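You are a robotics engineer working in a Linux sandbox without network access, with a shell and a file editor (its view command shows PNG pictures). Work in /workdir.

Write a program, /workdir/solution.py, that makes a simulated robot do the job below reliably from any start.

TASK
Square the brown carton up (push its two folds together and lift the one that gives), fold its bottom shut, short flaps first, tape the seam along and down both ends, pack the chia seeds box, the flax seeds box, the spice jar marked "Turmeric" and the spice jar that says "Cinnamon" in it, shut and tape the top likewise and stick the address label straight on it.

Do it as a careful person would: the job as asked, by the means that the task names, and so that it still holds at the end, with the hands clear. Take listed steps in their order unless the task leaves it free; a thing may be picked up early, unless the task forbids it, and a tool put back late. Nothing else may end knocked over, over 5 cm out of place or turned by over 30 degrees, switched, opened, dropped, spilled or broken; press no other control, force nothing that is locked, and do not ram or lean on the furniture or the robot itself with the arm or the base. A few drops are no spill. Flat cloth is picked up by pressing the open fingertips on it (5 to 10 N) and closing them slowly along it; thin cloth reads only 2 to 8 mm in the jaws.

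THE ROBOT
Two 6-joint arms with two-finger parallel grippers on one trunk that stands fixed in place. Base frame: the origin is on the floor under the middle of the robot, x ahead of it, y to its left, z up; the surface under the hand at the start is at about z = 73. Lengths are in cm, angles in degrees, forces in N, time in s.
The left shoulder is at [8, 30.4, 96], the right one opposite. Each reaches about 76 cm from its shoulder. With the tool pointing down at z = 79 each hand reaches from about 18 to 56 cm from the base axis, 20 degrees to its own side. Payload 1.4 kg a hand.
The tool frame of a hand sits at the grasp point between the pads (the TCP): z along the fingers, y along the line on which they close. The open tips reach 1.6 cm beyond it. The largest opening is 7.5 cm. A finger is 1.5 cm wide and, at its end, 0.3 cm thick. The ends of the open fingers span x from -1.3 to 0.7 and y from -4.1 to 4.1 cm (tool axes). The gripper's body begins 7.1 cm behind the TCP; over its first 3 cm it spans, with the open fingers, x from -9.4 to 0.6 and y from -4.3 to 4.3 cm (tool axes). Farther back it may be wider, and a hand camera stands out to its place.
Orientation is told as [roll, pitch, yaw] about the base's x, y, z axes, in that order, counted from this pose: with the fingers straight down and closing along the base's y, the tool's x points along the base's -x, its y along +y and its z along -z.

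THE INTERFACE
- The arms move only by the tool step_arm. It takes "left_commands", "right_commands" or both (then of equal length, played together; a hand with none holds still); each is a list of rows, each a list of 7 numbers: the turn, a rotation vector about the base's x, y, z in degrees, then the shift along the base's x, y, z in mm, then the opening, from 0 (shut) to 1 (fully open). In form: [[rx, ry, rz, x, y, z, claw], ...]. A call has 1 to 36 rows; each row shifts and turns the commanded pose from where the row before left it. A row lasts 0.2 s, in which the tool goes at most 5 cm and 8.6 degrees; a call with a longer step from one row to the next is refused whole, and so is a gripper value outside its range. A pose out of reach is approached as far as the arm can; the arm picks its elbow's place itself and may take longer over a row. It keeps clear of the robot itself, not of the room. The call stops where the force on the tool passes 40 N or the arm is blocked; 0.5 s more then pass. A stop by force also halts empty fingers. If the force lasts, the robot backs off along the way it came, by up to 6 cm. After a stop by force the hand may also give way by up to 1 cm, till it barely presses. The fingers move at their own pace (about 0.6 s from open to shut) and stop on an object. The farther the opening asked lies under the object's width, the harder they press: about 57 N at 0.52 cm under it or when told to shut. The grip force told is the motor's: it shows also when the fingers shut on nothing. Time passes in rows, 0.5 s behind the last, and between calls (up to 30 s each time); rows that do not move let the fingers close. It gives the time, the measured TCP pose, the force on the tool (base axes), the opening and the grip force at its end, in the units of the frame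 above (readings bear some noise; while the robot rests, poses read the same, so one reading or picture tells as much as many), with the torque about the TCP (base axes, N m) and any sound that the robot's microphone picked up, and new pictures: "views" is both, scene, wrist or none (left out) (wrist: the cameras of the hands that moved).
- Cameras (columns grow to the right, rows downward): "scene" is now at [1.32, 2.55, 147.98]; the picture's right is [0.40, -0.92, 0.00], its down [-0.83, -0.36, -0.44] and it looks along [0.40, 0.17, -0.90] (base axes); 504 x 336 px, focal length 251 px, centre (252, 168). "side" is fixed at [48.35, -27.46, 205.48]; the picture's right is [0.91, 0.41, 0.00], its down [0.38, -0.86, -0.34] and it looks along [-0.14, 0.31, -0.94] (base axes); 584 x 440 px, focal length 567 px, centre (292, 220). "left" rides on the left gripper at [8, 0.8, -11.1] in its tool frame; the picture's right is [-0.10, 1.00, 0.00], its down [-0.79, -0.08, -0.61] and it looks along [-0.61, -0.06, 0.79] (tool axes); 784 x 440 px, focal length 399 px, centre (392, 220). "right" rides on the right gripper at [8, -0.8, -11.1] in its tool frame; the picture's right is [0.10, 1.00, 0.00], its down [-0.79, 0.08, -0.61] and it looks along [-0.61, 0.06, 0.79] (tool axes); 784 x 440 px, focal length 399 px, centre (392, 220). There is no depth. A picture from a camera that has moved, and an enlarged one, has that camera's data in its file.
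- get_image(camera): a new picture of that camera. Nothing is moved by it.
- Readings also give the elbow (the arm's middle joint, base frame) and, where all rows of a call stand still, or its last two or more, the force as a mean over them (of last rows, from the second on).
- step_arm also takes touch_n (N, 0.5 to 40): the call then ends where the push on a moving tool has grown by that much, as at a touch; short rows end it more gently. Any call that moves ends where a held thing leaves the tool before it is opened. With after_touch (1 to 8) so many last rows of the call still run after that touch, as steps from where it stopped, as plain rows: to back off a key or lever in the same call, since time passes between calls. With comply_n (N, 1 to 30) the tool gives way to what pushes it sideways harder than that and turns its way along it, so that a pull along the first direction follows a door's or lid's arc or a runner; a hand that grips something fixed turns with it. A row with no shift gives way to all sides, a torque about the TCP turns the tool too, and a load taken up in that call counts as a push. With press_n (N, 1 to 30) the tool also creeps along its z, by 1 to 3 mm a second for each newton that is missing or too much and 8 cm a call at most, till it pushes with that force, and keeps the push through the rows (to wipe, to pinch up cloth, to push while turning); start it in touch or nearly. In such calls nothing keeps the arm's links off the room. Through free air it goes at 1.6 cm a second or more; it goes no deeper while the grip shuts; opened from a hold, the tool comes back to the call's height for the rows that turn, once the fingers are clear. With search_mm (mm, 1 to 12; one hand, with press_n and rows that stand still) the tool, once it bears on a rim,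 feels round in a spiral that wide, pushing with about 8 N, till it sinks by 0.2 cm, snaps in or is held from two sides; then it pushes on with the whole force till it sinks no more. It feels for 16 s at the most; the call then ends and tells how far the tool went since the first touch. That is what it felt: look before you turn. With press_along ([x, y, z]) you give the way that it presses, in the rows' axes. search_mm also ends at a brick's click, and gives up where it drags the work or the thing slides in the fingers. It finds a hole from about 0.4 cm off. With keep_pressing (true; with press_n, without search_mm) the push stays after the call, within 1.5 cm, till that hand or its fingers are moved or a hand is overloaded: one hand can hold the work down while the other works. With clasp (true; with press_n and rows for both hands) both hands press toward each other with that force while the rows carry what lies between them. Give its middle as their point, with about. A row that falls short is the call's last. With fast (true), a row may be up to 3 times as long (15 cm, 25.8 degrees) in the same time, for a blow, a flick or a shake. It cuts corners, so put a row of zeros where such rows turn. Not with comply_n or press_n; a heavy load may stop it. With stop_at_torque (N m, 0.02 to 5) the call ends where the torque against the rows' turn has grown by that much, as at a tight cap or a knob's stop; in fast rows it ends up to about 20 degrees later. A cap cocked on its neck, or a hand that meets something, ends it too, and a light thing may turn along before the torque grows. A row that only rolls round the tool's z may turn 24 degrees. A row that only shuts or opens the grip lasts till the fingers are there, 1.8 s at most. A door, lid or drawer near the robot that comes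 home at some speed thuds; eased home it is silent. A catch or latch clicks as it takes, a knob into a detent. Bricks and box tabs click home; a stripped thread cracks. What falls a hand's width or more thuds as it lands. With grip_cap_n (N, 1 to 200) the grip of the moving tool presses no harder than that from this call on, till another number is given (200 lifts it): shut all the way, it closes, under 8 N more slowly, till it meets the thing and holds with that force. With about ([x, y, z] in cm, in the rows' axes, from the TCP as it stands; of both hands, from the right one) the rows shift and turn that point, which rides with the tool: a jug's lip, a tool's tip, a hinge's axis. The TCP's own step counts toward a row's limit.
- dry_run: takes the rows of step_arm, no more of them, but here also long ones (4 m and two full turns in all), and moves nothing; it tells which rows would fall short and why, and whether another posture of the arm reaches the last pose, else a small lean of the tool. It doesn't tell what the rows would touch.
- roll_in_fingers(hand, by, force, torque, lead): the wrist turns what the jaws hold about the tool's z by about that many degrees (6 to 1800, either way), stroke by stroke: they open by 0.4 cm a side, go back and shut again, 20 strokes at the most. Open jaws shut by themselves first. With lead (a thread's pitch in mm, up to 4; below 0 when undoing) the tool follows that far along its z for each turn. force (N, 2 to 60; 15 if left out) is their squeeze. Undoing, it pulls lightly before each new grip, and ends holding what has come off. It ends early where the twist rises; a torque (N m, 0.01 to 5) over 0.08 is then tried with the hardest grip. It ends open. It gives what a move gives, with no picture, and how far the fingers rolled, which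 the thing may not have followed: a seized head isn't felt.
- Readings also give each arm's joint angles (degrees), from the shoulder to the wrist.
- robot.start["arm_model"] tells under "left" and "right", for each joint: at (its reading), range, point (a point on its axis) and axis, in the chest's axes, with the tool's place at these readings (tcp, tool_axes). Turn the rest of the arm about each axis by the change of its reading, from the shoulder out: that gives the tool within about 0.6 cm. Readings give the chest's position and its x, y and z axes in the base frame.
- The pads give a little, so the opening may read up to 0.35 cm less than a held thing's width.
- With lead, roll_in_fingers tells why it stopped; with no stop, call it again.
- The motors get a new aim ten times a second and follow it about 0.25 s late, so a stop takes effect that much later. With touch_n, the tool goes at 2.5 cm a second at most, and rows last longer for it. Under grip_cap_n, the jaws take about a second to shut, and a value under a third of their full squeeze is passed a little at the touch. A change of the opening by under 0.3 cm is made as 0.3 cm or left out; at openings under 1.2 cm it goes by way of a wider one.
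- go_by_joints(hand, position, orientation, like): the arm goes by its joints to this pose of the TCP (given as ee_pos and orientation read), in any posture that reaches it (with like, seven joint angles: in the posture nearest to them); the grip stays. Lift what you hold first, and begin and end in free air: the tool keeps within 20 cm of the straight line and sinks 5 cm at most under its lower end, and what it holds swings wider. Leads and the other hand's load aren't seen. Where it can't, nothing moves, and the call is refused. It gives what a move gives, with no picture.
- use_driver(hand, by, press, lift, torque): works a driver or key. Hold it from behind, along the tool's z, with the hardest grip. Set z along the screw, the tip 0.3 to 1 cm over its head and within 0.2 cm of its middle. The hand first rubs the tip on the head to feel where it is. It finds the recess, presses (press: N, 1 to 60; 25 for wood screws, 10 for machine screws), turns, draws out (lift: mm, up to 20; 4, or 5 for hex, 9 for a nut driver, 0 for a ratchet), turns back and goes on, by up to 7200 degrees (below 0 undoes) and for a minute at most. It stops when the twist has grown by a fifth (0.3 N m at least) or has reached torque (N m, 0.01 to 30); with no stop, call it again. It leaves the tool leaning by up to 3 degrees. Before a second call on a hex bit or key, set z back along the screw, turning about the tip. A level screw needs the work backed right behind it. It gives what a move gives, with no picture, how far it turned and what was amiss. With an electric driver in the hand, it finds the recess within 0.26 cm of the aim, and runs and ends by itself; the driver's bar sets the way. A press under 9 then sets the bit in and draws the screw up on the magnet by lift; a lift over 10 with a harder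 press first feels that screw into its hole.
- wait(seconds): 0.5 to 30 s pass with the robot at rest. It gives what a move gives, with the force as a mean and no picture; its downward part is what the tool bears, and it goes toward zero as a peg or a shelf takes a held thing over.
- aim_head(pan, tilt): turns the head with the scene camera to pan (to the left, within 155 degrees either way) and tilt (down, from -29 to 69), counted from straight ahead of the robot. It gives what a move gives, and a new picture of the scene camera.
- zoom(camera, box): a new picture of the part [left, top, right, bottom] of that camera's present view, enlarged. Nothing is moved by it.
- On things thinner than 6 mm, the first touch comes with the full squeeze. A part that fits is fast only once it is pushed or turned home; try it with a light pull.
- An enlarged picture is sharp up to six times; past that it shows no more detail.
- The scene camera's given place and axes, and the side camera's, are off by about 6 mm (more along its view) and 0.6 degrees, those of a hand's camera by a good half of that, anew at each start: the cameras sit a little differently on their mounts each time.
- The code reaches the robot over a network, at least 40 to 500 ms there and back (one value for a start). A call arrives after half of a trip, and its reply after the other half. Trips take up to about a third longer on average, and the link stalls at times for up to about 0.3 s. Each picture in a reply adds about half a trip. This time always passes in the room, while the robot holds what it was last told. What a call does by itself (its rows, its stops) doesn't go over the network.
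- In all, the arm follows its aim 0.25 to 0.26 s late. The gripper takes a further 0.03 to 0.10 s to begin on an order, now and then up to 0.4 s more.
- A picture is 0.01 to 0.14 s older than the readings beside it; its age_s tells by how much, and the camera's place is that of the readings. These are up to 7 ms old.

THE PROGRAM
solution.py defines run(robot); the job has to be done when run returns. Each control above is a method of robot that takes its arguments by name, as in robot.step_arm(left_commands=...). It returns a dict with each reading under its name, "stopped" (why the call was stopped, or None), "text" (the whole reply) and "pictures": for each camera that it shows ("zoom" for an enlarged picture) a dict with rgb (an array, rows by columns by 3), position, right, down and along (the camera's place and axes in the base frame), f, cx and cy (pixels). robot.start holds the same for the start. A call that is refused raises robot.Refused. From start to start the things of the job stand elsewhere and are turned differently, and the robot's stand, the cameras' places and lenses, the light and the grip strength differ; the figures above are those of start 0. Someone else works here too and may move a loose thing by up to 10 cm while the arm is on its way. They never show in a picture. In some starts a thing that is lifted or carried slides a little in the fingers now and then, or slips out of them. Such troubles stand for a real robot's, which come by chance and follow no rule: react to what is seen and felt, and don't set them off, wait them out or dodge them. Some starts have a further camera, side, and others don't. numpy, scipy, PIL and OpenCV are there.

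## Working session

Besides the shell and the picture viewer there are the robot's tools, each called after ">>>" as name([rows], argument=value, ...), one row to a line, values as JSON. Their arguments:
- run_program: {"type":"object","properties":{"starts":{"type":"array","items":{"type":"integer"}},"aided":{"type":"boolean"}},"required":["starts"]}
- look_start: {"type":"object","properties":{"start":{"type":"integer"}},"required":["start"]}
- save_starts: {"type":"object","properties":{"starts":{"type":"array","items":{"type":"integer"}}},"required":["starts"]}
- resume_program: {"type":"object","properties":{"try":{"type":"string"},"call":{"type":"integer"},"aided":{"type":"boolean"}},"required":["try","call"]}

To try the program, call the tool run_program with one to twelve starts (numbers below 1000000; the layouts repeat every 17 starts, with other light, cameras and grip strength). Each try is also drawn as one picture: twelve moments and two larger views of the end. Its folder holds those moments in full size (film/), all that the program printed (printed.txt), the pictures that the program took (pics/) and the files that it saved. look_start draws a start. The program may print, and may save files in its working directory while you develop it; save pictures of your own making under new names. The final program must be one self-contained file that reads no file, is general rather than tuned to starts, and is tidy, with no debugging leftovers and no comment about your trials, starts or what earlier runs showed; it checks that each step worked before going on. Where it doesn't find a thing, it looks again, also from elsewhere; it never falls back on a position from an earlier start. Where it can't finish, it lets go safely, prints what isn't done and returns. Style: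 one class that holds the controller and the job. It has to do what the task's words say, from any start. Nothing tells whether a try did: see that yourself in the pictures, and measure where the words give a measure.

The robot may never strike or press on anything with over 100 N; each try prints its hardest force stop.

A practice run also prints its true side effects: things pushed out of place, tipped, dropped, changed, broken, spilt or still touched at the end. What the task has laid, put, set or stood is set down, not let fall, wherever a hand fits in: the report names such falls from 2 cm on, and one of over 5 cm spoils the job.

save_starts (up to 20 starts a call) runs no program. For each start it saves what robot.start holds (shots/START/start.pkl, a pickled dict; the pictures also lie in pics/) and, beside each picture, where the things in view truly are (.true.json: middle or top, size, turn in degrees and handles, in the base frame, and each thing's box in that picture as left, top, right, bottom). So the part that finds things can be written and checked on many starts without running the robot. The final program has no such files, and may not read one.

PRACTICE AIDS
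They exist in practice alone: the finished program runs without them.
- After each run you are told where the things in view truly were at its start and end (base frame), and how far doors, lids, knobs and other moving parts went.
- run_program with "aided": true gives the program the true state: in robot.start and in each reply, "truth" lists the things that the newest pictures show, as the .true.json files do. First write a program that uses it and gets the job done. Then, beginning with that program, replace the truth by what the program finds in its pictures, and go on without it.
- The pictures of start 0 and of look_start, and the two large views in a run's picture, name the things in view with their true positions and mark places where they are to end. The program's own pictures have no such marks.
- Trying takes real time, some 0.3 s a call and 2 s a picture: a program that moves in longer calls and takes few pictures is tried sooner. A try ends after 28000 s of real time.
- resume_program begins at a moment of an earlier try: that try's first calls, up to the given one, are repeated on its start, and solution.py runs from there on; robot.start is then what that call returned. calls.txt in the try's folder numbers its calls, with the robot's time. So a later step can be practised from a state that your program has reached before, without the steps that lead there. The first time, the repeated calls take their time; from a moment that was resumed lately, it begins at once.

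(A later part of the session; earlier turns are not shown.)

```bash
cd /workdir && sed -n 1,175p src/b_models.py
```

```text
# ---------------------------------------------------------------- the carton

# Inner measures of the carton; its frame has x along the long walls and z along the tube.
LENGTH, WIDTH, HEIGHT, BOARD, FLAP, FLUTE = 18., 13., 9.6, .35, 6.5, .772
NEAR, RIGHT, FAR, LEFT = range(4)


def wall_frames(carton):
    """A frame in the middle of each wall's inner face, with x along the wall and y pointing inwards."""
    lean = WIDTH * np.array([cos(carton['skew']), sin(carton['skew']), 0])
    first, second = np.array([(-LENGTH / 2, -WIDTH / 2, 0), (LENGTH / 2, -WIDTH / 2, 0)])
    middles = (first + second) / 2, second + lean / 2, (first + second) / 2 + lean, first + lean / 2
    headings = 0, carton['skew'], 180, carton['skew'] + 180
    return [carton['frame'] @ shift(middle) @ turn(Z, heading) for middle, heading in zip(middles, headings)]


def flap_frame(carton, wall, angle, end=1):
    """A frame in the middle of a flap's crease, with z along the flap and y off its inner face."""
    crease = HEIGHT / 2 - BOARD * (wall % 2)
    return wall_frames(carton)[wall] @ turn(Y, 90 - 90 * end) @ shift(crease * Z) @ turn(X, -np.asarray(angle))


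def carton_panels(carton):
    panels = {}
    for wall, frame in enumerate(wall_frames(carton)):
        half, crease = (WIDTH if wall % 2 else LENGTH) / 2, HEIGHT / 2 - BOARD * (wall % 2)
        panels['wall', wall] = box(frame, (-half, -BOARD, -crease), (half, 0, crease))
        for name, end in (('upper', 1), ('lower', -1)):
            panels[name, wall] = box(flap_frame(carton, wall, carton[name][wall], end),
                                     (.2 - half, -BOARD, 0), (half - .2, 0, FLAP))
    return panels


def carton_middle(carton):
    """The middle of the tube in the carton's frame."""
    return WIDTH / 2 * np.array([cos(carton['skew']), sin(carton['skew']) - 1, 0])


def carton_top(carton):
    """A frame in the middle of the shut upper flaps' outer face, with x along their seam."""
    return carton['frame'] @ shift(carton_middle(carton) + (HEIGHT / 2 + BOARD) * Z)


def carton_solids(carton):
    return list(carton_panels(carton).values())


def moved(carton, offset=(0, 0, 0), yaw=0):
    """The carton's state after a shift and a turn about its middle."""
    return dict(carton, frame=shift(offset) @ turn(Z, yaw, apply(carton['frame'], carton_middle(carton))) @ carton['frame'])


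def lying(carton):
    return abs(carton['frame'][2, 2]) < .5


def uppermost(carton):
    """The long wall of a lying carton that faces up."""
    return FAR if carton['frame'][2, 1] > 0 else NEAR


def resting(carton, frame, x, y):
    """A pose of the carton, moved so that it rests on the table with its middle over x, y."""
    points = np.concatenate([corners(solid) for solid in carton_solids(dict(carton, frame=frame))])
    return shift((x - frame[0, 3], y - frame[1, 3], TABLE - points[:, 2].min())) @ frame


def tipped(carton, x, y):
    """The state after a quarter turn away from the robot. A lying carton's upper flaps are those that point at the robot."""
    frame = resting(carton, turn(carton['frame'][:3, 0], -90) @ carton['frame'], x, y)
    if lying(carton):
        return dict(carton, frame=frame)
    opposite = [FAR, RIGHT, NEAR, LEFT]
    return {'frame': frame @ turn(X, 180), 'skew': 90, 'upper': carton['lower'][opposite], 'lower': carton['upper'][opposite]}


def variants(carton):
    """The states that a carton may be in if its creases have not kept or taken their bends."""
    rigid = carton['lower'].min() > 80
    if lying(carton):
        return [dict(carton, skew=skew) for skew in ([90] if rigid else [2, 20, 38, 55, 72, 88, 110])]
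    if carton.get('taped'):
        return [carton]
    uppers = carton['upper'], (0, 0, 0, 0), (0, 60, 0, 60), (0, 88, 42, 88), (42, 88, 42, 88), (90, 90, 90, 90)
    return [dict(carton, skew=skew, upper=np.array(upper, float))
            for skew in ([90] if rigid else [45, 65, 88, 112]) for upper in uppers if abs(skew - 90) < 10 or max(upper) < 70]


def moving_panels(cartons):
    """The panels of a carton that passes through several states, each with one pose for each state."""
    states = [carton_panels(carton) for carton in cartons]
    return {name: (np.array([state[name][0] for state in states]), half) for name, (_, half) in states[0].items()}


def lying_carton(x, y, yaw, skew):
    """The carton on its front wall, whose middle is at x, y."""
    frame = standing(x, y, yaw, TABLE + BOARD + WIDTH / 2) @ turn(X, 90)
    return {'frame': frame, 'skew': skew, 'upper': np.zeros(4), 'lower': np.zeros(4)}


def outline(solids):
    """Boxes as a model to fit: their edges and themselves."""
    solids = list(solids)
    return np.concatenate([box_edges(solid) for solid in solids]), solids


def drum(frame, radius, low, high):
    """A cylinder round a frame's z as a model to fit."""
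    edges = np.concatenate([ring_edges(frame, z * Z, radius) for z in (low, high)])
    half = .97 * radius * np.array([cos(22.5), sin(22.5)])
    return edges, [box(frame @ turn(Z, angle), (*-half, low), (*half, high)) for angle in (0, 45, 90, 135)]


def joined(*models):
    return np.concatenate([edges for edges, _ in models]), [solid for _, solids in models for solid in solids]


# ---------------------------------------------------------------- the other things

TRAY_SIZE, TRAY_FLOOR = (24., 35.), TABLE + .5
# The sizes of the goods as they stand, and then as they may lie after a fall.
PACKET_SIZES, JAR_SIZES = [(5.6, 3.6, 7.4), (7.4, 3.6, 5.6), (7.4, 5.6, 3.6)], [(4.1, 4.1, 7.4), (7.4, 4.1, 4.1)]
JAR_RADIUS, GOODS_HEIGHT = 2.15, 7.4
LABEL_SIZE, FEEDER_HEIGHT = (9., 5.8), 7.5
# The tape gun lies on its side, with x towards its nose; it tapes with its -y ahead.
GUN_LEVEL, GUN_WEIGHT, TAPING_LEAN = TRAY_FLOOR + 2.9, 4.5, 20
ROLL, ROLLER, ROLLER_RADIUS = np.array([3.7, .7, 0]), np.array([14.2, -5.22, 0]), 1.05
ROLLER_END = LENGTH / 2 + BOARD + ROLLER_RADIUS  # from the carton's middle to the roller on an end wall


def slab(frame, size):
    return box(frame, (-size[0] / 2, -size[1] / 2, 0), (size[0] / 2, size[1] / 2, size[2]))


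def tray_model(values):
    return outline([slab(standing(*values), (*TRAY_SIZE, .9))])


def fallen(size):
    return size[2] < GOODS_HEIGHT


def own_foot(size):
    """The middle of the face that one of the goods should stand on, seen from the middle of that on which it rests."""
    return shift((-size[0] / 2, 0, size[2] / 2)) @ turn(Y, 90) if fallen(size) else np.eye(4)


def packet_model(values, floor, size):
    return outline([slab(standing(*values, floor), np.subtract(size, (.2, .2, .1)))])


def jar_model(values, floor, size):
    frame = standing(*values[:2], values[2] * fallen(size), floor) @ own_foot(size)
    flank = unit(np.cross(frame[:3, 2], frame[:3, 3] - HEAD)) * JAR_RADIUS
    flanks = np.array([apply(frame, np.outer([.1, 4.6], Z)) + side * flank for side in (1, -1)])
    return joined(drum(frame, JAR_RADIUS, .1, 4.6), drum(frame, 1.95, 5.5, 7.3), (flanks[:2 * fallen(size)], []))


def goods_grip(size, lean, offset=0, camera_side=1):
    """A hand's pose on one of the goods: near the top of one that stands, low on one that lies."""
    fingers = -sin(lean) * X - cos(lean) * Z
    tip = (.8, 0, size[2] / 2 - .7) if fallen(size) else (offset, 0, size[2] - 1) + .9 * fingers
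    return tool(fingers, camera_side * X, tip)


def jaws_for(size):
    """How far a hand opens to take one of the goods."""
    return 6.2 if size[1] < 5 else FULL_OPENING


def goods_load(size, grip):
    """What a hand has to know of a jar or packet that it holds."""
    if size == JAR_SIZES[0]:
        balls = np.array([(0, 0, z, JAR_RADIUS) for z in (.8, 3, 5.2)])
    else:
```

```bash
cd /workdir && cat tools/data.py && cat py && cat S.py | head -80; grep -n "def overlap" -A22 src/b_vision.py; grep -n "def silhouette" -A16 src/b_vision.py; grep -n "def uncovered" -A16 src/b_vision.py; grep -n "def shrunk" -A12 src/b_vision.py; grep -n "def paleness" -A8 src/e_calibrate.py; grep -n "taped" src/*.py
```

```text
from S import *
import re
def samples(run):
    """(bot, picture, logged fit, truth text) for each logged measurement of the carton"""
    calls=[l.split()[-1] for l in open(f'runs/{run}/calls.txt')]
    Z_=sorted(int(f.split('/')[-1].split('_')[0]) for f in glob.glob(f'runs/{run}/pics/*_zoom.png'))
    zi=np.cumsum([c=='zoom' for c in calls])-1
    sts=sorted(int(f.split('st_')[-1][:4]) for f in glob.glob(f'runs/{run}/st_*'))
    for l in open(f'runs/{run}/log.txt'):
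        m=re.match(r'\s+(m|SEARCH) q=(\S+) at \[(.*?)\] yaw (\S+) skew (\S+) up \[(.*?)\] \[(\d+)\](.*)',l)
        if not m: continue
        n=int(m[7]); k=n-2; N=[]
        while calls[k]=='zoom': N.insert(0,Z_[zi[k]]); k-=1
        if not N: continue
        st=max(s for s in sts if s<=n or s==sts[0]); b=bot(run,st); stage=sts.index(max([s for s in sts if s<n] or sts[:1]))+1
        p=np.array(m[3].split(),float); yaw=float(m[4]); lying=abs(p[2]-79.85)<.3
        f=shift(p)@turn(Z,yaw)@(turn(X,90) if lying else np.eye(4))
        b.carton=dict(frame=f,skew=float(m[5]),upper=np.array(m[6].split(),float),lower=np.full(4,90.*(stage>=6 and (lying or p[2]<80))))
        yield b,mosaic(run,N,b),dict(run=run,call=n,q=float(m[2]),kind=m[1],truth=m[8],stage=stage)
def pic(run, call):
    calls=[l.split()[-1] for l in open(f'runs/{run}/calls.txt')]
    Z_=sorted(int(f.split('/')[-1].split('_')[0]) for f in glob.glob(f'runs/{run}/pics/*_zoom.png'))
    zi=np.cumsum([c=='zoom' for c in calls])-1
    k=call-1; N=[]
    while calls[k]=='zoom': N.insert(0,Z_[zi[k]]); k-=1
    return mosaic(run,N)['rgb']
#!/bin/bash
# runs a script with S importable
PYTHONPATH=/workdir:$PYTHONPATH exec python3 "$@"
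"""from S import * : the program's code for offline work"""
import glob as _g, sys as _s
_src=''.join(open(f).read() for f in sorted(_g.glob('/workdir/src/[a-y]_*.py')))+'\n\nSTATE=None\n'+open('/workdir/dev/wrap.py').read()
open('/tmp/S_src.py','w').write(_src)
exec(compile(_src,'/tmp/S_src.py','exec'))
import glob, json, os, sys
from PIL import Image
def loadpic(f):
    d=json.load(open(f.replace('.png','.json')))
    d={k:(np.array(v) if isinstance(v,list) else v) for k,v in d.items()}
    d['rgb']=np.array(Image.open(f).convert('RGB')); return d
def sheet(ims,cols,scale=1,out='/workdir/view/a.png'):
    ims=[cv2.resize(i,None,fx=scale,fy=scale,interpolation=cv2.INTER_AREA if scale<1 else cv2.INTER_CUBIC) for i in ims]
    ims=[i if i.ndim==3 else np.dstack([i]*3) for i in ims]
    h=max(i.shape[0] for i in ims); w=max(i.shape[1] for i in ims); rows=-(-len(ims)//cols)
    M=np.zeros((h*rows,w*cols,3),np.uint8)
    for k,i in enumerate(ims): M[k//cols*h:k//cols*h+i.shape[0],k%cols*w:k%cols*w+i.shape[1]]=i
    Image.fromarray(M).save(out)
def label(im,t): 
    im=np.ascontiguousarray(im); cv2.putText(im,str(t),(3,22),0,.8,(0,0,0),4); cv2.putText(im,str(t),(3,22),0,.8,(255,255,0),2); return im
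if os.path.exists('/workdir/view/a.png'): os.remove('/workdir/view/a.png')
def truth(s):
    T={}
    for f in glob.glob(f'/workdir/shots/{s%17}/pics/*.true.json'):
        for t in json.load(open(f))['things']:
            if t not in T.setdefault(t['name'],[]) and all(t.get('centre')!=u.get('centre') for u in T[t['name']]): T[t['name']].append(t)
    return T
def latest(s,name): return fetch(sorted(glob.glob(f'/workdir/runs/*_start{s}/{name}.pkl'))[-1])
def draw(pic,model,values,im=None,col=(0,255,255),crop=3):
    im=pic['rgb'].copy() if im is None else im; edges,solids=model(np.array(values,float))
    P=np.concatenate([np.linspace(a,b,max(2,int(np.linalg.norm(b-a)/.45))) for a,b in edges])
    P=P[~hidden(pic['position'],P,solids+pic.get('solids',[]),pic.get('balls'))]; uv=project(pic,P)
    for u,v in uv:
        if 0<=u<im.shape[1]-1 and 0<=v<im.shape[0]-1: im[int(round(v)),int(round(u))]=col; 
    if crop is None: return im
    m=crop*pic['f']/80; lo=np.maximum(uv.min(0)-m,0).astype(int); hi=(uv.max(0)+m).astype(int)
    return im[lo[1]:hi[1],lo[0]:hi[0]]
class Still:
    def __init__(s,start): s.start=pickle.load(open(f'/workdir/shots/{start%17}/start.pkl','rb'))
def mosaic(run, numbers, b=None):
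    """stitches stored zoom tiles (picture numbers) as photo() does"""
    T=[loadpic(f'/workdir/runs/{run}/pics/{n:03d}_zoom.png') for n in numbers]
    cx=max(t['cx'] for t in T); cy=max(t['cy'] for t in T); h,w=T[0]['rgb'].shape[:2]
    O=[(int(round(cx-t['cx'])),int(round(cy-t['cy']))) for t in T]
    im=np.full((max(o[1] for o in O)+h,max(o[0] for o in O)+w,3),np.nan,np.float32)
    for t,(l,u) in zip(T,O):
        part=t['rgb'].astype(np.float32); win=im[u:u+h,l:l+w]; sh=(win.max(-1)<245)&(part.max(-1)<245)
        win[:]=part*win[sh].sum(0)/part[sh].sum(0) if sh.sum()>50 else part
    im*=min(1.6,235/np.percentile(im,99.5)); p=dict(T[0],rgb=im.clip(0,255).astype(np.uint8),cx=cx,cy=cy)
    return seen_from(p,camera_pose(p)@b.head_error) if b else p
def bot(run, call):
    b=Dev(Still(0)); d=fetch(glob.glob(f'/workdir/runs/{run}/st_{call:04d}*')[0]); b.__dict__.update(d); return b
153:def overlap(picture, solids):
154-    """How well boxes cover the pixels of a picture that look like them, and no others; 1 at best."""
155-    inside, likeness = silhouette(picture, solids), picture['likeness']
156-    depth = (solids[0][0][:3, 3] - picture['position']) @ picture['along']
157-    away = cv2.distanceTransform((~inside).astype(np.uint8), cv2.DIST_L2, 3) * depth / picture['f']
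158-    around = (away > .45) & (away < 3.5)
159-    return (likeness[inside].sum() - likeness[around].clip(0, 1).sum()) / (abs(likeness[inside]).sum() + 50)
160-
161-
162-def slide_over(picture, solids):
163-    """The level shift that lays boxes best over the pixels that look like them."""
164-    mask, middle = silhouette(picture, solids), np.mean([frame[:3, 3] for frame, _ in solids], 0)
165-    left, top, width, height = cv2.boundingRect(mask.astype(np.uint8))
166-    fit = cv2.matchTemplate(picture['likeness'], mask[top:top + height, left:left + width].astype(np.float32), cv2.TM_CCORR)
167-    return on_level(picture, project(picture, middle) + cv2.minMaxLoc(fit)[3] - (left, top), middle[2]) - middle
168-
169-
170-def flute_angle(picture, carton, wall, least=.028):
171-    """The angle of an upper long flap at which the flutes of its cut edge show; None if they show at none."""
172-    angles, places = np.arange(-50., 71), np.arange(-8.5, 8.5, .13)
173-    pixels = project(picture, apply(flap_frame(carton, wall, angles), np.outer(places, X) + (0, -BOARD / 2, FLAP)))
174-    changes = np.diff(tones(sample(picture['rgb'], pixels))[..., 0]).clip(-.3, .3)
175-    free = sample(uncovered(picture), pixels)[:, 1:]
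136:def silhouette(picture, solids):
137-    mask = np.zeros(picture['rgb'].shape[:2], np.uint8)
138-    for solid in solids:
139-        cv2.fillConvexPoly(mask, cv2.convexHull((8 * project(picture, corners(solid))).astype(np.int32)), 1, shift=3)
140-    return mask > 0
141-
142-
143-def uncovered(picture):
144-    """1 for the pixels that no arm hides, else 0."""
145-    free = np.ones(picture['rgb'].shape[:2], np.float32)
146-    for centre, radius in zip(*picture.get('balls', ((), ()))):
147-        distance = (centre - picture['position']) @ picture['along']
148-        if distance > radius + 1:
149-            cv2.circle(free, project(picture, centre).astype(int).tolist(), int(radius * picture['f'] / distance), 0, -1)
150-    return free
151-
152-
143:def uncovered(picture):
144-    """1 for the pixels that no arm hides, else 0."""
145-    free = np.ones(picture['rgb'].shape[:2], np.float32)
146-    for centre, radius in zip(*picture.get('balls', ((), ()))):
147-        distance = (centre - picture['position']) @ picture['along']
148-        if distance > radius + 1:
149-            cv2.circle(free, project(picture, centre).astype(int).tolist(), int(radius * picture['f'] / distance), 0, -1)
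150-    return free
151-
152-
153-def overlap(picture, solids):
154-    """How well boxes cover the pixels of a picture that look like them, and no others; 1 at best."""
155-    inside, likeness = silhouette(picture, solids), picture['likeness']
156-    depth = (solids[0][0][:3, 3] - picture['position']) @ picture['along']
157-    away = cv2.distanceTransform((~inside).astype(np.uint8), cv2.DIST_L2, 3) * depth / picture['f']
158-    around = (away > .45) & (away < 3.5)
159-    return (likeness[inside].sum() - likeness[around].clip(0, 1).sum()) / (abs(likeness[inside]).sum() + 50)
180:def shrunk(picture, factor):
181-    size = np.array(picture['rgb'].shape[1::-1]) // factor
182-    images = {key: cv2.resize(picture[key][:size[1] * factor, :size[0] * factor], tuple(size), interpolation=cv2.INTER_AREA)
183-              for key in ('rgb', 'likeness')}
184-    return dict(picture, **images, **{key: picture[key] / factor for key in ('f', 'cx', 'cy')})
185-
186-
187-def table_grid(low, high, pitch, height):
188-    return np.stack(np.meshgrid(np.arange(low[0], high[0], pitch), np.arange(low[1], high[1], pitch), height,
189-                                indexing='ij'), -1)[:, :, 0]
190-
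191-
192-def top_view(picture, points):
93:    def paleness(self, image):
94-        """0 for the table's wood, about .35 for the carton and 1 for the trays."""
95-        return (image[..., 1] - self.wood[1]) / .57
src/b_models.py:82:    if carton.get('taped'):
src/f_survey.py:194:        spread = np.r_[.8, .8, 3, skew, np.broadcast_to(0 if carton.get('taped') else flaps, 4)] + .01
src/f_survey.py:197:        for wall in () if carton.get('taped') else (uppermost(carton),) if lying(carton) else (NEAR, FAR):
src/j_tape.py:128:    def is_taped(self):
src/j_tape.py:150:        if not self.is_taped():
src/j_tape.py:156:            if not self.is_taped():
src/j_tape.py:158:        self.carton = dict(self.carton, upper=np.full(4, 90.), taped=True)
src/m_job.py:18:        """Tips the carton, whose upper end is taped shut, on to its side."""
src/m_job.py:119:        print('The carton is packed, taped and labelled.')
```

```bash
cd /workdir && sed -n 276,292p runs/119_start189/calls.txt; ls runs/119_start189 runs/119_start189/film; grep -n "\[28[0-9]\]\|\[29[0-9]\]" runs/119_start189/log.txt | cut -c1-260 | head -40
```

```text
276 833.2 s step_arm
277 834.8 s step_arm
278 835.1 s zoom
279 836.7 s zoom
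280 844.2 s step_arm
281 845.9 s step_arm
282 850.5 s step_arm
283 850.8 s zoom
284 854.0 s step_arm
285 855.8 s step_arm
286 860.7 s step_arm
287 865.5 s step_arm
288 868.5 s step_arm
289 868.8 s zoom
290 875.3 s step_arm
291 880.3 s step_arm
292 884.3 s step_arm
runs/119_start189:
calls.txt
end.pkl
film
film.png
log.txt
pics
printed.txt
solution.py
st_0066_00looktablover.pkl
st_0121_01squaup.pkl
st_0134_02stanbottup.pkl
st_0174_03foldshorbottflap.pkl
st_0220_04foldlongbottflap.pkl
st_0279_05tapebott.pkl

runs/119_start189/film:
00_0s.png
01_57s.png
02_98s.png
03_180s.png
04_285s.png
05_413s.png
06_638s.png
07_835s.png
08_1039s.png
09_1286s.png
10_1510s.png
11_1769s.png
71:  m q=0.81 at [ 50.1 -18.   79.8] yaw -99.2 skew 90 up [ 0.  0.  0. -0.] [289]  
72:  SEARCH q=1.19 at [ 45.2 -19.   84.3] yaw -116.7 skew 93 up [90. 90. 90. 90.] [296]  
```

```bash
cd /workdir && grep -n "\[27[5-9]\]\|\[28[0-9]\]\|\[29[0-3]\]" runs/119_start195/log.txt | cut -c1-260 | head -40; cat dev/wrap.py | head -120
```

```text
67:[276] 05tapebott t=794 real=819 cpu=56
70:  m q=0.59 at [ 50.  -15.3  79.8] yaw -83.8 skew 90 up [-0.  0. -0. -0.] [286]  
71:  SEARCH q=1.22 at [ 53.6 -17.4  79.8] yaw -93.8 skew 90 up [-0.  0. -0. -0.] [292]  
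72:[292] 06tipover t=840 real=865 cpu=62
import pickle, base64, zlib, time, traceback
np.set_printoptions(precision=2, suppress=True, linewidth=170)
def pack(o):
    if isinstance(o, dict):
        return {k: (('png', cv2.imencode('.png', v)[1].tobytes()) if k == 'rgb' else pack(v)) for k, v in o.items()}
    return type(o)(pack(v) for v in o) if isinstance(o, (list, tuple)) else o
def unpack(o):
    if isinstance(o, dict):
        return {k: (cv2.imdecode(np.frombuffer(v[1], np.uint8), 1) if k == 'rgb' else unpack(v)) for k, v in o.items()}
    return type(o)(unpack(v) for v in o) if isinstance(o, (list, tuple)) else o
def keep(name, o): pickle.dump(pack(o), open(name + '.pkl', 'wb'))
def fetch(name): return unpack(pickle.load(open(name, 'rb')))
class Dev(CartonPacker):
    def __init__(s, robot):
        super().__init__(robot); s.n = 0; s.truth = robot.start.get('truth', []); s.t0 = time.time()
        if STATE:
            d = unpack(pickle.loads(base64.b64decode(STATE))); [d.pop(k, None) for k in ('reading', 'verbose', 'first', 'last')]; s.__dict__.update(d); s.solids.setdefault('unknown', [])
    def call(s, name, **a):
        r = super().call(name, **a); s.n += 1
        if 'truth' in r: s.truth = r['truth']
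        if name == 'step_arm' and (r['stopped'] or 'out of reach' in r['text']):
            print(f'[{s.n}] STOP', [l for l in r['text'].splitlines() if not l.startswith(('left_', 'right_', 'clock', 'chest', 'head'))])
            for h in SIDE:
                if h + '_commands' in a:
                    print('  ', h, 'now', r[h + '_joint angles'], 'F', r[h + '_contact_force'])
                    if s.verbose: print(np.c_[np.arange(1, len(s.sent[h]) + 1), inverse(h, s.sent[h])[0], inverse(h, s.sent[h])[1]].round(0))
        return r
    verbose = False
    def send(s, targets, options):
        s.sent = targets; return super().send(targets, options)
    def state(s):
        d = {k: v for k, v in s.__dict__.items() if k not in ('robot', 'truth', 't0', 'last_rate', 'sent') and not callable(v)}
        d['reading'] = {k: v for k, v in s.reading.items() if k not in ('pictures', 'truth')}
        if d['head']: d['head'] = dict(d['head'], rgb=0 * d['head']['rgb'])
        return d
    def mark(s, tag):
        keep(f'st_{s.n:04d}_{tag}', s.state()); print(f"[{s.n}] {tag} t={s.reading['clock']:.0f} real={time.time()-s.t0:.0f} cpu={time.process_time():.0f}")
    def true(s, name): return [t for t in s.truth if t['name'] == name]
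    def tell(s, tag='', look=True):
        if look and s.truth: s.call('get_image', camera='scene')
        print(f'[{s.n}]', tag, ' '.join((t['name'][13:].replace('bottom','B').replace('top','T').replace(' flap','').replace(' wall','W').replace(' ','')+'=%.0f'%t['now'] if 'now' in t else f"C={t['centre']} yaw {t['yaw']} tilt {t['tilt']}") for t in sorted(s.truth,key=lambda t:t['name']) if t['name'].startswith('brown') and 'inside' not in t['name'] and ('now' not in t or abs(t['now'])>1.5) and not t['name'].endswith(('back wall','left wall'))))
    def note(s, *a):
        if a[0] in ('m', 'SEARCH'): return s.mine(*a)
        if a[0] not in ('steer', 'probe', 'touch') or s.verbose: print('  ', *[('%.2f' % x if isinstance(x, float) else x) for x in a])
    def mine(s, tag='', q=0, c=None):
        c = c or s.carton; f = c['frame']
        print(f"  {tag} q={q:.2f} at {f[:3,3].round(1)} yaw {yaw_of(f):.1f} skew {c['skew']:.0f} up {c['upper'].round()}", end=' '); s.tell()
    def permitted(s, ways):
        r = super().permitted(ways)
        if not r: print('x', end='')
        return r
    def best(s, what, rating, cost=0, ways_of=None):
        try: k = super().best(what, rating, cost, ways_of)
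        except Trouble:
            if len(rating) == len(s.last_rate[-1]): s.why(2)
            raise
        if (s.verbose or rating[k] < -.05) and len(rating) == len(s.last_rate[-1]): print('  ' + what, f'ok {(rating>0).sum()}/{len(rating)}', end=''); s.why(pick=[k])
        return k
    first, last = 0, 99
    def steps(s):
        def wrapped(i, name, step):
            def go():
                try: step()
                except Exception as e:
                    isinstance(e, Trouble) or traceback.print_exc(file=__import__('sys').stdout)
                    print(f'[{s.n}] in', [f.name for f in traceback.extract_tb(e.__traceback__)[1:] if f.name != '<lambda>']); raise
                s.mark('%02d' % i + ''.join(w[:4] for w in name.split() if w not in ('the', 'carton')))
            return name, go
        return [wrapped(i, *st) for i, st in enumerate(super().steps()) if s.first <= i <= s.last]
    def snap(s, scale=3):
        s.photo(s.carton['frame'][None, :3, 3], scale)
    def rate(s, hand, candidates, obstacles, **options):
        r = super().rate(hand, candidates, obstacles, **options); s.last_rate = hand, candidates, obstacles, options, r; return r
    def why(s, count=3, pick=None):
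        hand, C, obstacles, options, r = s.last_rate
        for k in (np.argsort(-r)[:count] if pick is None else pick):
            a, m = s.solve(hand, C[k]); room = s.clearance(hand, a, obstacles, **options); i = room.argmin(); t = 2 * options.get('tips', 0)
            c, rad = s.balls(hand, a, options.get('opening')); d = np.array([(box_distance(c, o) - rad)[i, t:-2] for o in obstacles]); j, ball = np.unravel_index(d.argmin(), d.shape)
            f = obstacles[j][0]; f = f[i] if f.ndim == 3 else f
            print(f'  why {hand} #{k} {r[k]:.2f}: margin {m.min():.0f}@{m.argmin()} q={a[m.argmin()].round()} jump {abs(np.diff(a,axis=0)).max(initial=0):.0f} room {room.min():.1f}@{i} (solid {d.min():.1f} ball {ball+t}/{len(rad)} at {c[i,ball+t].round()} box {f[:3,3].round()} {obstacles[j][1].round(1)}) z={C[k][i][:3,2]} x={C[k][i][:3,0]}')
def peek(b, hand, target, direction, dist=20, **o):
    """dev: points the hand camera at target from a direction"""
    n = 3000; R = np.random.default_rng(1)
    d = unit(unit(direction) + R.normal(0, .15, (n, 3))); eye = target + d * dist
    cam = tool(-d, R.normal(size=(n, 3)), eye - TIP * d)
    F = cam @ turn(Y, 25) @ shift((-8, 0, 11.1))
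    r = b.rate(hand, F[:, None], b.obstacles())
    k = np.argmax(np.minimum(r, .8) + d @ unit(direction) * 5 - abs(b.solve(hand, F)[0] - b.aimed_angles(hand)).max(1) / 900)
    return b.travel(hand, F[k], hold=2, views='wrist')['pictures'][hand]
def full(b, tag):
    b.call('get_image', camera='scene')
    print(tag, ' '.join(t['name'][13:].replace('bottom','B').replace('top','T').replace(' flap','').replace(' wall','W').replace(' ','')+'=%.1f'%t['now'] if 'now' in t else f"C={t['centre']} yaw {t['yaw']}" for t in sorted(b.truth,key=lambda t:t['name']) if t['name'].startswith('brown') and 'inside' not in t['name']))
```

```bash
cd /workdir && sed -n 276,288p runs/119_start195/calls.txt; cat dev/rd.py; cat from; grep -n "def follow" -A48 src/c_control.py; grep -n "def pushing" -A8 src/*.py
```

```text
276 795.8 s zoom
277 804.2 s step_arm
278 805.5 s step_arm
279 810.2 s step_arm
280 810.4 s zoom
281 813.4 s step_arm
282 815.1 s step_arm
283 819.8 s step_arm
284 824.6 s step_arm
285 827.5 s step_arm
286 827.7 s zoom
287 836.5 s step_arm
288 840.5 s step_arm
def run(robot):
    b = Dev(robot); b.reading = robot.start
    print('tips', [b.fingertip(h) - TABLE * Z for h in SIDE], [b.reading[h + '_contact_force'] for h in SIDE])
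    keep('shots', [{'rgb': b.call('get_image', camera=h)['pictures'][h]['rgb']} for h in SIDE] + [{'rgb': b.photo(b.fingertip(h)[None], 5)['rgb']} for h in SIDE])
#!/bin/bash
# from RUN CALL FIRST LAST
cd /workdir; (echo "FIRST, LAST = $3, $4"; cat dev/from.py) > dev/_from.py; ./build dev/_from.py runs/$1/st_$(printf %04d $2)*
210:    def follow(self, ways, step=2., hold=1, openings=None, **options):
211-        """Leads hands through waypoints, each a pose or (pose, wrench that the hand exerts about its TCP).
212-
213-        The joints are soft, so a wrench is made by aiming each joint as far beyond its place as it will give.
214-        """
215-        traces = {hand: [self.aim[hand]] for hand in ways}
216-        for waypoints in zip(*ways.values()):
217-            legs, count = {}, 1
218-            for hand, waypoint in zip(ways, waypoints):
219-                first, pushed = traces[hand][-1]
220-                last, push = with_wrench(waypoint)
221-                turned, moved = between(first, last), last[:3, 3] - first[:3, 3]
222-                legs[hand] = first, pushed, turned, moved, push - pushed
223-                effort = np.linalg.norm((push - pushed) * (1, 1, 1, .05, .05, .05))
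224-                count = max(count, math.ceil(np.linalg.norm(moved) / step + effort / 2.5 - 1e-6),
225-                            math.ceil(np.linalg.norm(turned) / min(7, 3 + 2 * step) + effort / 5 - 1e-6))
226-            for hand, (first, pushed, turned, moved, more) in legs.items():
227-                traces[hand] += [(pose(spin(turned * t) @ first[:3, :3], first[:3, 3] + moved * t), pushed + more * t)
228-                                 for t in np.arange(1, count + 1) / count]
229-        self.opening.update(openings or {})
230-        targets = {hand: self.commands(hand, trace[1:] + trace[-1:] * hold) for hand, trace in traces.items()}
231-        reply = self.send(targets, options)
232-        self.aim.update({hand: trace[-1] for hand, trace in traces.items()})
233-        return reply
234-
235-    def commands(self, hand, trace):
236-        """The poses to tell the controller so that the hand takes the poses and exerts the wrenches."""
237-        frames, wrenches = np.array([t[0] for t in trace]), np.array([t[1] for t in trace])
238-        angles, margin = self.solve(hand, frames)
239-        if margin.min() < -10:
240-            raise Trouble(f'the {hand} arm cannot reach that far')
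241-        if self.load[hand]:
242-            lift = self.load[hand]['weight'] * Z
243-            wrenches[:, :3] += lift
244-            wrenches[:, 3:] += np.cross(frames[:, :3, :3] @ self.load[hand]['centre'], lift)
245-        angles = angles + joint_torques(hand, angles, wrenches) / STIFFNESS \
246-            - self.joint_error(hand, angles, self.errors[hand])
247-        return forward(hand, np.clip(angles, LOWER + (.5, .5, 16, .5, 2, .5), UPPER - (.5, .5, .5, .5, 2, .5)))[0]
248-
249-    def send(self, targets, options):
250-        """Turns the poses into rows and plays them."""
251-        moves = {hand: steps_between(np.array([self.told[hand], *frames])) for hand, frames in targets.items()}
252-        splits = np.max([np.maximum(np.linalg.norm(move[:, :3], axis=1) / 8.4, np.linalg.norm(move[:, 3:], axis=1) / 49)
253-                         for move in moves.values()], 0).astype(int) + 1
254-        rows = {hand: [[*row, min(1., self.opening[hand] / FULL_OPENING)]
255-                       for row in np.repeat(move / splits[:, None], splits, 0).round(5).tolist()]
256-                for hand, move in moves.items()}
257-        total = int(splits.sum())
258-        for part in np.array_split(np.arange(total), math.ceil(total / 36)):
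src/a_geometry.py:115:def pushing(frame, force, at=TIP * Z, torque=0):
src/a_geometry.py-116-    """A waypoint at which a hand exerts a force at a point of its own."""
src/a_geometry.py-117-    return frame, np.r_[force, np.cross(frame[:3, :3] @ at, force) + torque]
src/a_geometry.py-118-
src/a_geometry.py-119-
src/a_geometry.py-120-def with_wrench(waypoint):
src/a_geometry.py-121-    return waypoint if isinstance(waypoint, tuple) else (waypoint, np.zeros(6))
src/a_geometry.py-122-
src/a_geometry.py-123-
```

```bash
cd /workdir && cat > dev/rd2.py <<'E'
def run(robot):
    b = Dev(robot); b.reading = robot.start
    print('tips', [b.fingertip(h) - TABLE * Z for h in SIDE], [b.reading[h + '_contact_force'] for h in SIDE])
    full(b, 'now')
    print([ (t['centre'], t['yaw'], t['tilt']) for t in b.true('brown carton')])
    keep('shots', [{'rgb': b.photo(b.carton['frame'][None, :3, 3] + 3 * X, 2.5)['rgb']}])
E
./build dev/rd2.py runs/119_start195/st_0276* && ls -la solution.py
```

```text
-rw-r--r-- 1 agent agent 174849 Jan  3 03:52 solution.py
```

>>> resume_program(try="119_start195", call=283, aided=true)

```text
start 195: the program crashed; ended at 820 s after 1 calls; force stops 0; side effects: kit carton right is still touched; kit carton left is still touched; picture: runs/120_start195/film.png
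truly, at the start (base frame, cm): brown carton middle [35.7, -22.0, 73.2], turned -91.0 degrees; chia seeds box middle [35.7, 9.2, 77.2], turned -81.0 degrees; brown carton inside top [31.5, -22.0, 79.8], turned -91.0 degrees; flax seeds box middle [36.6, -1.5, 77.2], turned -90.0 degrees; spice jar middle [27.2, 8.2, 77.0], turned -75.0 degrees; spice jar middle [28.2, -2.2, 77.0], turned -93.0 degrees; address label middle [46.2, 4.9, 81.0], turned -85.0 degrees; lid middle [27.2, 8.2, 79.9], turned -75.0 degrees; lid middle [28.2, -2.2, 79.9], turned -93.0 degrees; brown carton left wall middle [35.7, -19.5, 73.8], turned to 2.0 degrees (shut 90.0, open 0.0); brown carton left bottom flap middle [28.0, -19.4, 73.8], turned to 0.0 degrees (shut 90.0, open 0.0); brown carton front bottom flap middle [27.5, -21.9, 73.2], turned to 0.0 degrees (shut 90.0, open 0.0); parcel parts tray middle [40.1, 4.4, 73.4], turned -85.0 degrees; brown carton left top flap middle [43.4, -19.6, 73.8], turned to 0.0 degrees (shut 90.0, open 0.0); brown carton back wall middle [35.5, -35.0, 74.0], turned to 178.0 degrees (shut 90.0, open 0.0); brown carton back bottom flap middle [27.4, -34.9, 74.0], turned to 0.0 degrees (shut 90.0, open 0.0)
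truly, at the end (base frame, cm): brown carton middle [39.7, -19.4, 85.5], turned -87.0 degrees; chia seeds box middle [35.7, 9.2, 77.2], turned -81.0 degrees; brown carton inside top [46.7, -19.1, 89.1], turned -87.0 degrees; flax seeds box middle [36.6, -1.5, 77.2], turned -90.0 degrees; spice jar middle [27.2, 8.2, 77.0], turned -75.0 degrees; spice jar middle [28.2, -2.2, 77.0], turned -93.0 degrees; address label middle [46.2, 4.9, 81.0], turned -85.0 degrees; brown carton left wall middle [45.9, -9.9, 84.9], turned to 89.7 degrees (shut 90.0, open 0.0); brown carton left bottom flap middle [46.4, -13.2, 89.3], turned to 89.9 degrees (shut 90.0, open 0.0); brown carton right wall middle [46.9, -28.3, 84.9], turned to 89.7 degrees (shut 90.0, open 0.0); brown carton right bottom flap middle [47.1, -24.9, 89.3], turned to 89.9 degrees (shut 90.0, open 0.0); brown carton front bottom flap middle [43.5, -19.2, 90.0], turned to 90.3 degrees (shut 90.0, open 0.0); brown carton left top flap middle [45.2, -10.0, 77.2], turned to -0.0 degrees (shut 90.0, open 0.0); brown carton back bottom flap middle [50.2, -18.9, 89.4], turned to 90.3 degrees (shut 90.0, open 0.0); brown carton right top flap middle [46.2, -28.3, 77.2], turned to 0.0 degrees (shut 90.0, open 0.0); brown carton back wall middle [53.0, -18.7, 84.4], turned to 90.3 degrees (shut 90.0, open 0.0)
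truly, parts that move: brown carton left wall turns from 90 (shut) to 0 (open) degrees: 2 at the start, 2 to 135 on the way, 89.7 at the end; brown carton left bottom flap turns from 90 (shut) to 0 (open) degrees: 0 at the start, 0 to 109.9 on the way, 89.9 at the end; brown carton front bottom flap turns from 90 (shut) to 0 (open) degrees: 0 at the start, -0.6 to 90.4 on the way, 90.3 at the end; brown carton left top flap turns from 90 (shut) to 0 (open) degrees: 0 at the start, 0 to 0 on the way, -0 at the end; brown carton back wall turns from 90 (shut) to 0 (open) degrees: 178 at the start, 45 to 178 on the way, 90.3 at the end; brown carton back bottom flap turns from 90 (shut) to 0 (open) degrees: 0 at the start, -13.7 to 90.4 on the way, 90.3 at the end; brown carton front top flap turns from 90 (shut) to 0 (open) degrees: 0 at the start, 0 to 3.7 on the way, 0.6 at the end; brown carton back top flap turns from 90 (shut) to 0 (open) degrees: 0 at the start, 0 to 1.7 on the way, 0.4 at the end
tips [array([44.46, -9.53, 14.58]), array([ 44.59, -28.62,  15.5 ])] [[-1.1, 6.1, -1.1], [-1.6, -4.0, 0.7]]
now C=[39.7, -19.4, 85.5] yaw -87.0 backB=90.3 backT=0.4 backW=90.3 frontB=90.3 frontT=0.6 leftB=89.9 leftT=-0.0 leftW=89.7
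[([39.7, -19.4, 85.5], -87.0, 95)]
Traceback (most recent call last):
  File "solution.py", line 2812, in run
    keep('shots', [{'rgb': b.photo(b.carton['frame'][None, :3, 3] + 3 * X, 2.5)['rgb']}])
                           ~~~~~~~^^^^^^^^^^^^^^^^^^^^^^^^^^^^^^^^^^^^^^^^^^^^^
  File "solution.py", line 1096, in photo
    image = np.full((*(extent[::-1] * scale), 3), np.nan, np.float32)
TypeError: 'numpy.float64' object cannot be interpreted as an integer
```

```bash
cd /workdir && sed -i 's/3 \* X, 2.5)/3 * X, 3)/' dev/rd2.py && ./build dev/rd2.py runs/119_start189/st_0279* && ls -la solution.py
```

```text
-rw-r--r-- 1 agent agent 174851 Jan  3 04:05 solution.py
```

>>> resume_program(try="119_start189", call=287, aided=true)

```text
start 189: the program ran to its end; ended at 867 s after 2 calls; force stops 0; side effects: kit carton is still touched; kit carton front bottom is still touched; picture: runs/121_start189/film.png
truly, at the start (base frame, cm): brown carton middle [40.4, -10.0, 73.2], turned -94.0 degrees; chia seeds box middle [32.5, 17.2, 77.2], turned 21.0 degrees; brown carton inside top [36.2, -9.7, 79.8], turned -94.0 degrees; flax seeds box middle [42.7, 20.3, 77.2], turned 12.0 degrees; spice jar middle [35.2, 9.1, 77.0], turned 27.0 degrees; spice jar middle [45.2, 12.2, 77.0], turned 9.0 degrees; address label middle [34.5, 28.4, 81.0], turned 17.0 degrees; lid middle [35.2, 9.1, 79.9], turned 27.0 degrees; brown carton left bottom flap middle [32.8, -6.9, 73.8], turned to 0.0 degrees (shut 90.0, open 0.0); brown carton front bottom flap middle [32.2, -9.4, 73.2], turned to 0.0 degrees (shut 90.0, open 0.0); lid middle [45.2, 12.2, 79.9], turned 9.0 degrees; label feeder middle [33.4, 32.0, 77.2], turned 17.0 degrees; parcel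 parts tray middle [36.3, 22.5, 73.4], turned 17.0 degrees; brown carton back bottom flap middle [31.4, -22.4, 74.0], turned to 0.0 degrees (shut 90.0, open 0.0); brown carton left wall middle [40.5, -7.4, 73.8], turned to 2.0 degrees (shut 90.0, open 0.0); brown carton back wall middle [39.5, -22.9, 74.0], turned to 178.0 degrees (shut 90.0, open 0.0)
truly, at the end (base frame, cm): brown carton middle [44.7, -15.8, 87.4], turned -84.0 degrees; chia seeds box middle [32.5, 17.2, 77.2], turned 21.0 degrees; brown carton inside top [46.4, -15.6, 79.7], turned -84.0 degrees; flax seeds box middle [42.7, 20.3, 77.2], turned 12.0 degrees; spice jar middle [35.2, 9.1, 77.0], turned 27.0 degrees; spice jar middle [45.2, 12.2, 77.0], turned 9.0 degrees; address label middle [34.5, 28.4, 81.0], turned 17.0 degrees; brown carton left bottom flap middle [46.0, -9.8, 79.6], turned to 89.9 degrees (shut 90.0, open 0.0); brown carton front bottom flap middle [48.1, -15.4, 82.7], turned to 90.3 degrees (shut 90.0, open 0.0); brown carton left wall middle [41.5, -6.9, 81.0], turned to 89.9 degrees (shut 90.0, open 0.0); brown carton right wall middle [43.5, -25.2, 81.0], turned to 89.9 degrees (shut 90.0, open 0.0); brown carton back bottom flap middle [45.9, -15.7, 76.3], turned to 90.3 degrees (shut 90.0, open 0.0); brown carton left top flap middle [34.2, -7.7, 83.6], turned to 0.0 degrees (shut 90.0, open 0.0); brown carton right top flap middle [36.2, -26.0, 83.6], turned to -0.0 degrees (shut 90.0, open 0.0); brown carton front top flap middle [37.0, -16.7, 90.0], turned to 0.7 degrees (shut 90.0, open 0.0); brown carton back wall middle [40.3, -16.3, 74.7], turned to 90.1 degrees (shut 90.0, open 0.0)
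truly, parts that move: brown carton left bottom flap turns from 90 (shut) to 0 (open) degrees: 0 at the start, -0.7 to 107.7 on the way, 89.9 at the end; brown carton front bottom flap turns from 90 (shut) to 0 (open) degrees: 0 at the start, -3.4 to 90.4 on the way, 90.3 at the end; brown carton back bottom flap turns from 90 (shut) to 0 (open) degrees: 0 at the start, -13 to 90.4 on the way, 90.3 at the end; brown carton left wall turns from 90 (shut) to 0 (open) degrees: 2 at the start, 2 to 133.5 on the way, 89.9 at the end; brown carton back wall turns from 90 (shut) to 0 (open) degrees: 178 at the start, 46.5 to 178 on the way, 90.1 at the end; brown carton left top flap turns from 90 (shut) to 0 (open) degrees: 0 at the start, 0 to 0 on the way, 0 at the end; brown carton front top flap turns from 90 (shut) to 0 (open) degrees: 0 at the start, -0.1 to 3.4 on the way, 0.7 at the end; brown carton back top flap turns from 90 (shut) to 0 (open) degrees: 0 at the start, 0 to 2.1 on the way, 1 at the end
tips [array([48.68, -8.85, 10.81]), array([ 50.44, -23.3 ,  13.03])] [[-1.0, 1.3, 0.5], [0.0, -1.5, 8.3]]
now C=[44.7, -15.8, 87.4] yaw -84.0 backB=90.3 backW=90.1 frontB=90.3 frontT=0.7 leftB=89.9 leftT=0.0 leftW=89.9 rightT=-0.0 rightW=89.9
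[([44.7, -15.8, 87.4], -84.0, 161)]
```

```bash
cd /workdir && for r in runs/1[01][0-9]_start* runs/09[0-9]_start*; do [ -f $r/log.txt ] || continue; awk -v r=$r '/05tapebott/{f=1;n=0;s=0;next} /06tipover/{if(f)print r, n, s; f=0} f&&/ m q=/{n++} f&&/SEARCH|TROUBLE/{s++} END{if(f)print r,n,s,"unfinished"}' $r/log.txt; done | awk '{t++; if($3>0)print} END{print t}'; grep -c "" runs/119_start189/log.txt; grep -n "TROUBLE\|SEARCH\|STOP" runs/119_start189/log.txt runs/119_start195/log.txt | cut -c1-150 | head -20; sed -n 120,158p src/j_tape.py
```

```text
runs/100_start172 1 1
runs/119_start189 26 13 unfinished
runs/119_start195 1 1
runs/098_start161 1 1
47
185
runs/119_start189/log.txt:72:  SEARCH q=1.19 at [ 45.2 -19.   84.3] yaw -116.7 skew 93 up [90. 90. 90. 90.] [296]  
runs/119_start189/log.txt:79:  SEARCH q=1.20 at [ 45.2 -18.8  84.3] yaw -116.8 skew 93 up [90. 90. 90. 90.] [314]  
runs/119_start189/log.txt:86:  SEARCH q=1.21 at [ 45.2 -18.7  84.3] yaw -117.0 skew 93 up [90. 90. 90. 90.] [332]  
runs/119_start189/log.txt:91:   TROUBLE could not bring the carton to its place
runs/119_start189/log.txt:97:  SEARCH q=1.20 at [ 45.2 -18.8  84.3] yaw -117.1 skew 93 up [90. 90. 90. 90.] [352]  
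runs/119_start189/log.txt:104:  SEARCH q=1.20 at [ 45.1 -18.9  84.3] yaw -117.7 skew 94 up [90. 90. 90. 90.] [370]  
runs/119_start189/log.txt:115:   TROUBLE could not bring the carton to its place
runs/119_start189/log.txt:121:  SEARCH q=1.19 at [ 45.5 -18.7  84.3] yaw -116.5 skew 94 up [90. 90. 90. 90.] [404]  
runs/119_start189/log.txt:138:   TROUBLE could not bring the carton to its place
runs/119_start189/log.txt:144:  SEARCH q=1.20 at [ 45.5 -18.7  84.3] yaw -115.6 skew 94 up [90. 90. 90. 90.] [452]  
runs/119_start189/log.txt:161:   TROUBLE could not bring the carton to its place
runs/119_start189/log.txt:167:  SEARCH q=1.20 at [ 45.6 -18.7  84.3] yaw -115.6 skew 94 up [90. 90. 90. 90.] [500]  
runs/119_start189/log.txt:184:   TROUBLE could not bring the carton to its place
runs/119_start195/log.txt:71:  SEARCH q=1.22 at [ 53.6 -17.4  79.8] yaw -93.8 skew 90 up [-0.  0. -0. -0.] [292]  
runs/119_start195/log.txt:79:   TROUBLE did not get hold of the flap
runs/119_start195/log.txt:85:  SEARCH q=0.77 at [ 50.8 -15.6  79.8] yaw -44.0 skew 90 up [-0.  0. -0. -0.] [323]  
runs/119_start195/log.txt:86:   TROUBLE lost sight of the carton
runs/119_start195/log.txt:92:  SEARCH q=0.77 at [ 50.7 -15.6  79.8] yaw -44.1 skew 90 up [ 0.  0. -0. -0.] [337]  
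runs/119_start195/log.txt:93:   TROUBLE lost sight of the carton
runs/119_start195/log.txt:99:  SEARCH q=0.78 at [ 50.7 -15.6  79.8] yaw -43.8 skew 90 up [-0.  0. -0. -0.] [351]  
        self.roll_tape(down[2:], backing)
        for row in cut:
            if 'snap' in self.roll_tape([row], backing):
                break
        self.roll_tape([(*row[:3], 0, 0), *away], backing, step=1.5, hold=0)
        self.move('left', backing, shift(4 * Z) @ backing, hold=0)
        self.park('left')

    def is_taped(self):
        """Whether the flaps lie shut and the seam and the end wall that the head sees show the colour of tape."""
        if self.carton['upper'][[NEAR, FAR]].min() < 78:
            return False
        top = carton_top(self.carton)
        self.clear_view(corners(slab(top, (LENGTH + 2, WIDTH, 0))))
        picture = self.look(corners(box(top, (-12, -8, -6), (12, 8, 0))), 4)

        def blueness(points):
            return tones(sample(picture['rgb'], project(picture, apply(top, points))[None])[0])[:, 1]

        def strip(across):
            return blueness(np.column_stack(grid(np.linspace(-8, 8, 17), across, [-.3])))

        def tail(across):
            return blueness(np.column_stack(grid([-LENGTH / 2 - BOARD], across, np.linspace(-1.2, -3.6, 5))))

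        self.note('tape', np.array([np.median(part(across)) for part in (strip, tail) for across in ([-.8, .8], [-5, 5])]))
        return all(np.mean(part([-.8, .8]) < np.median(part([-5, 5])) - .3) > .7 for part in (strip, tail))

    def tape_shut(self):
        """Tapes the seam, lays the gun down and looks whether the tape holds the flaps."""
        if not self.is_taped():
            self.shut_long_flaps()
            self.fetch_gun()
            self.tape_seam()
            self.lay_gun(self.gun_rest)
            self.check_carton(*self.with_flaps([42], NEAR, FAR), skew=0, flaps=(6, 0, 6, 0))
            if not self.is_taped():
                raise Trouble('the tape does not hold the seam')
        self.carton = dict(self.carton, upper=np.full(4, 90.), taped=True)
```

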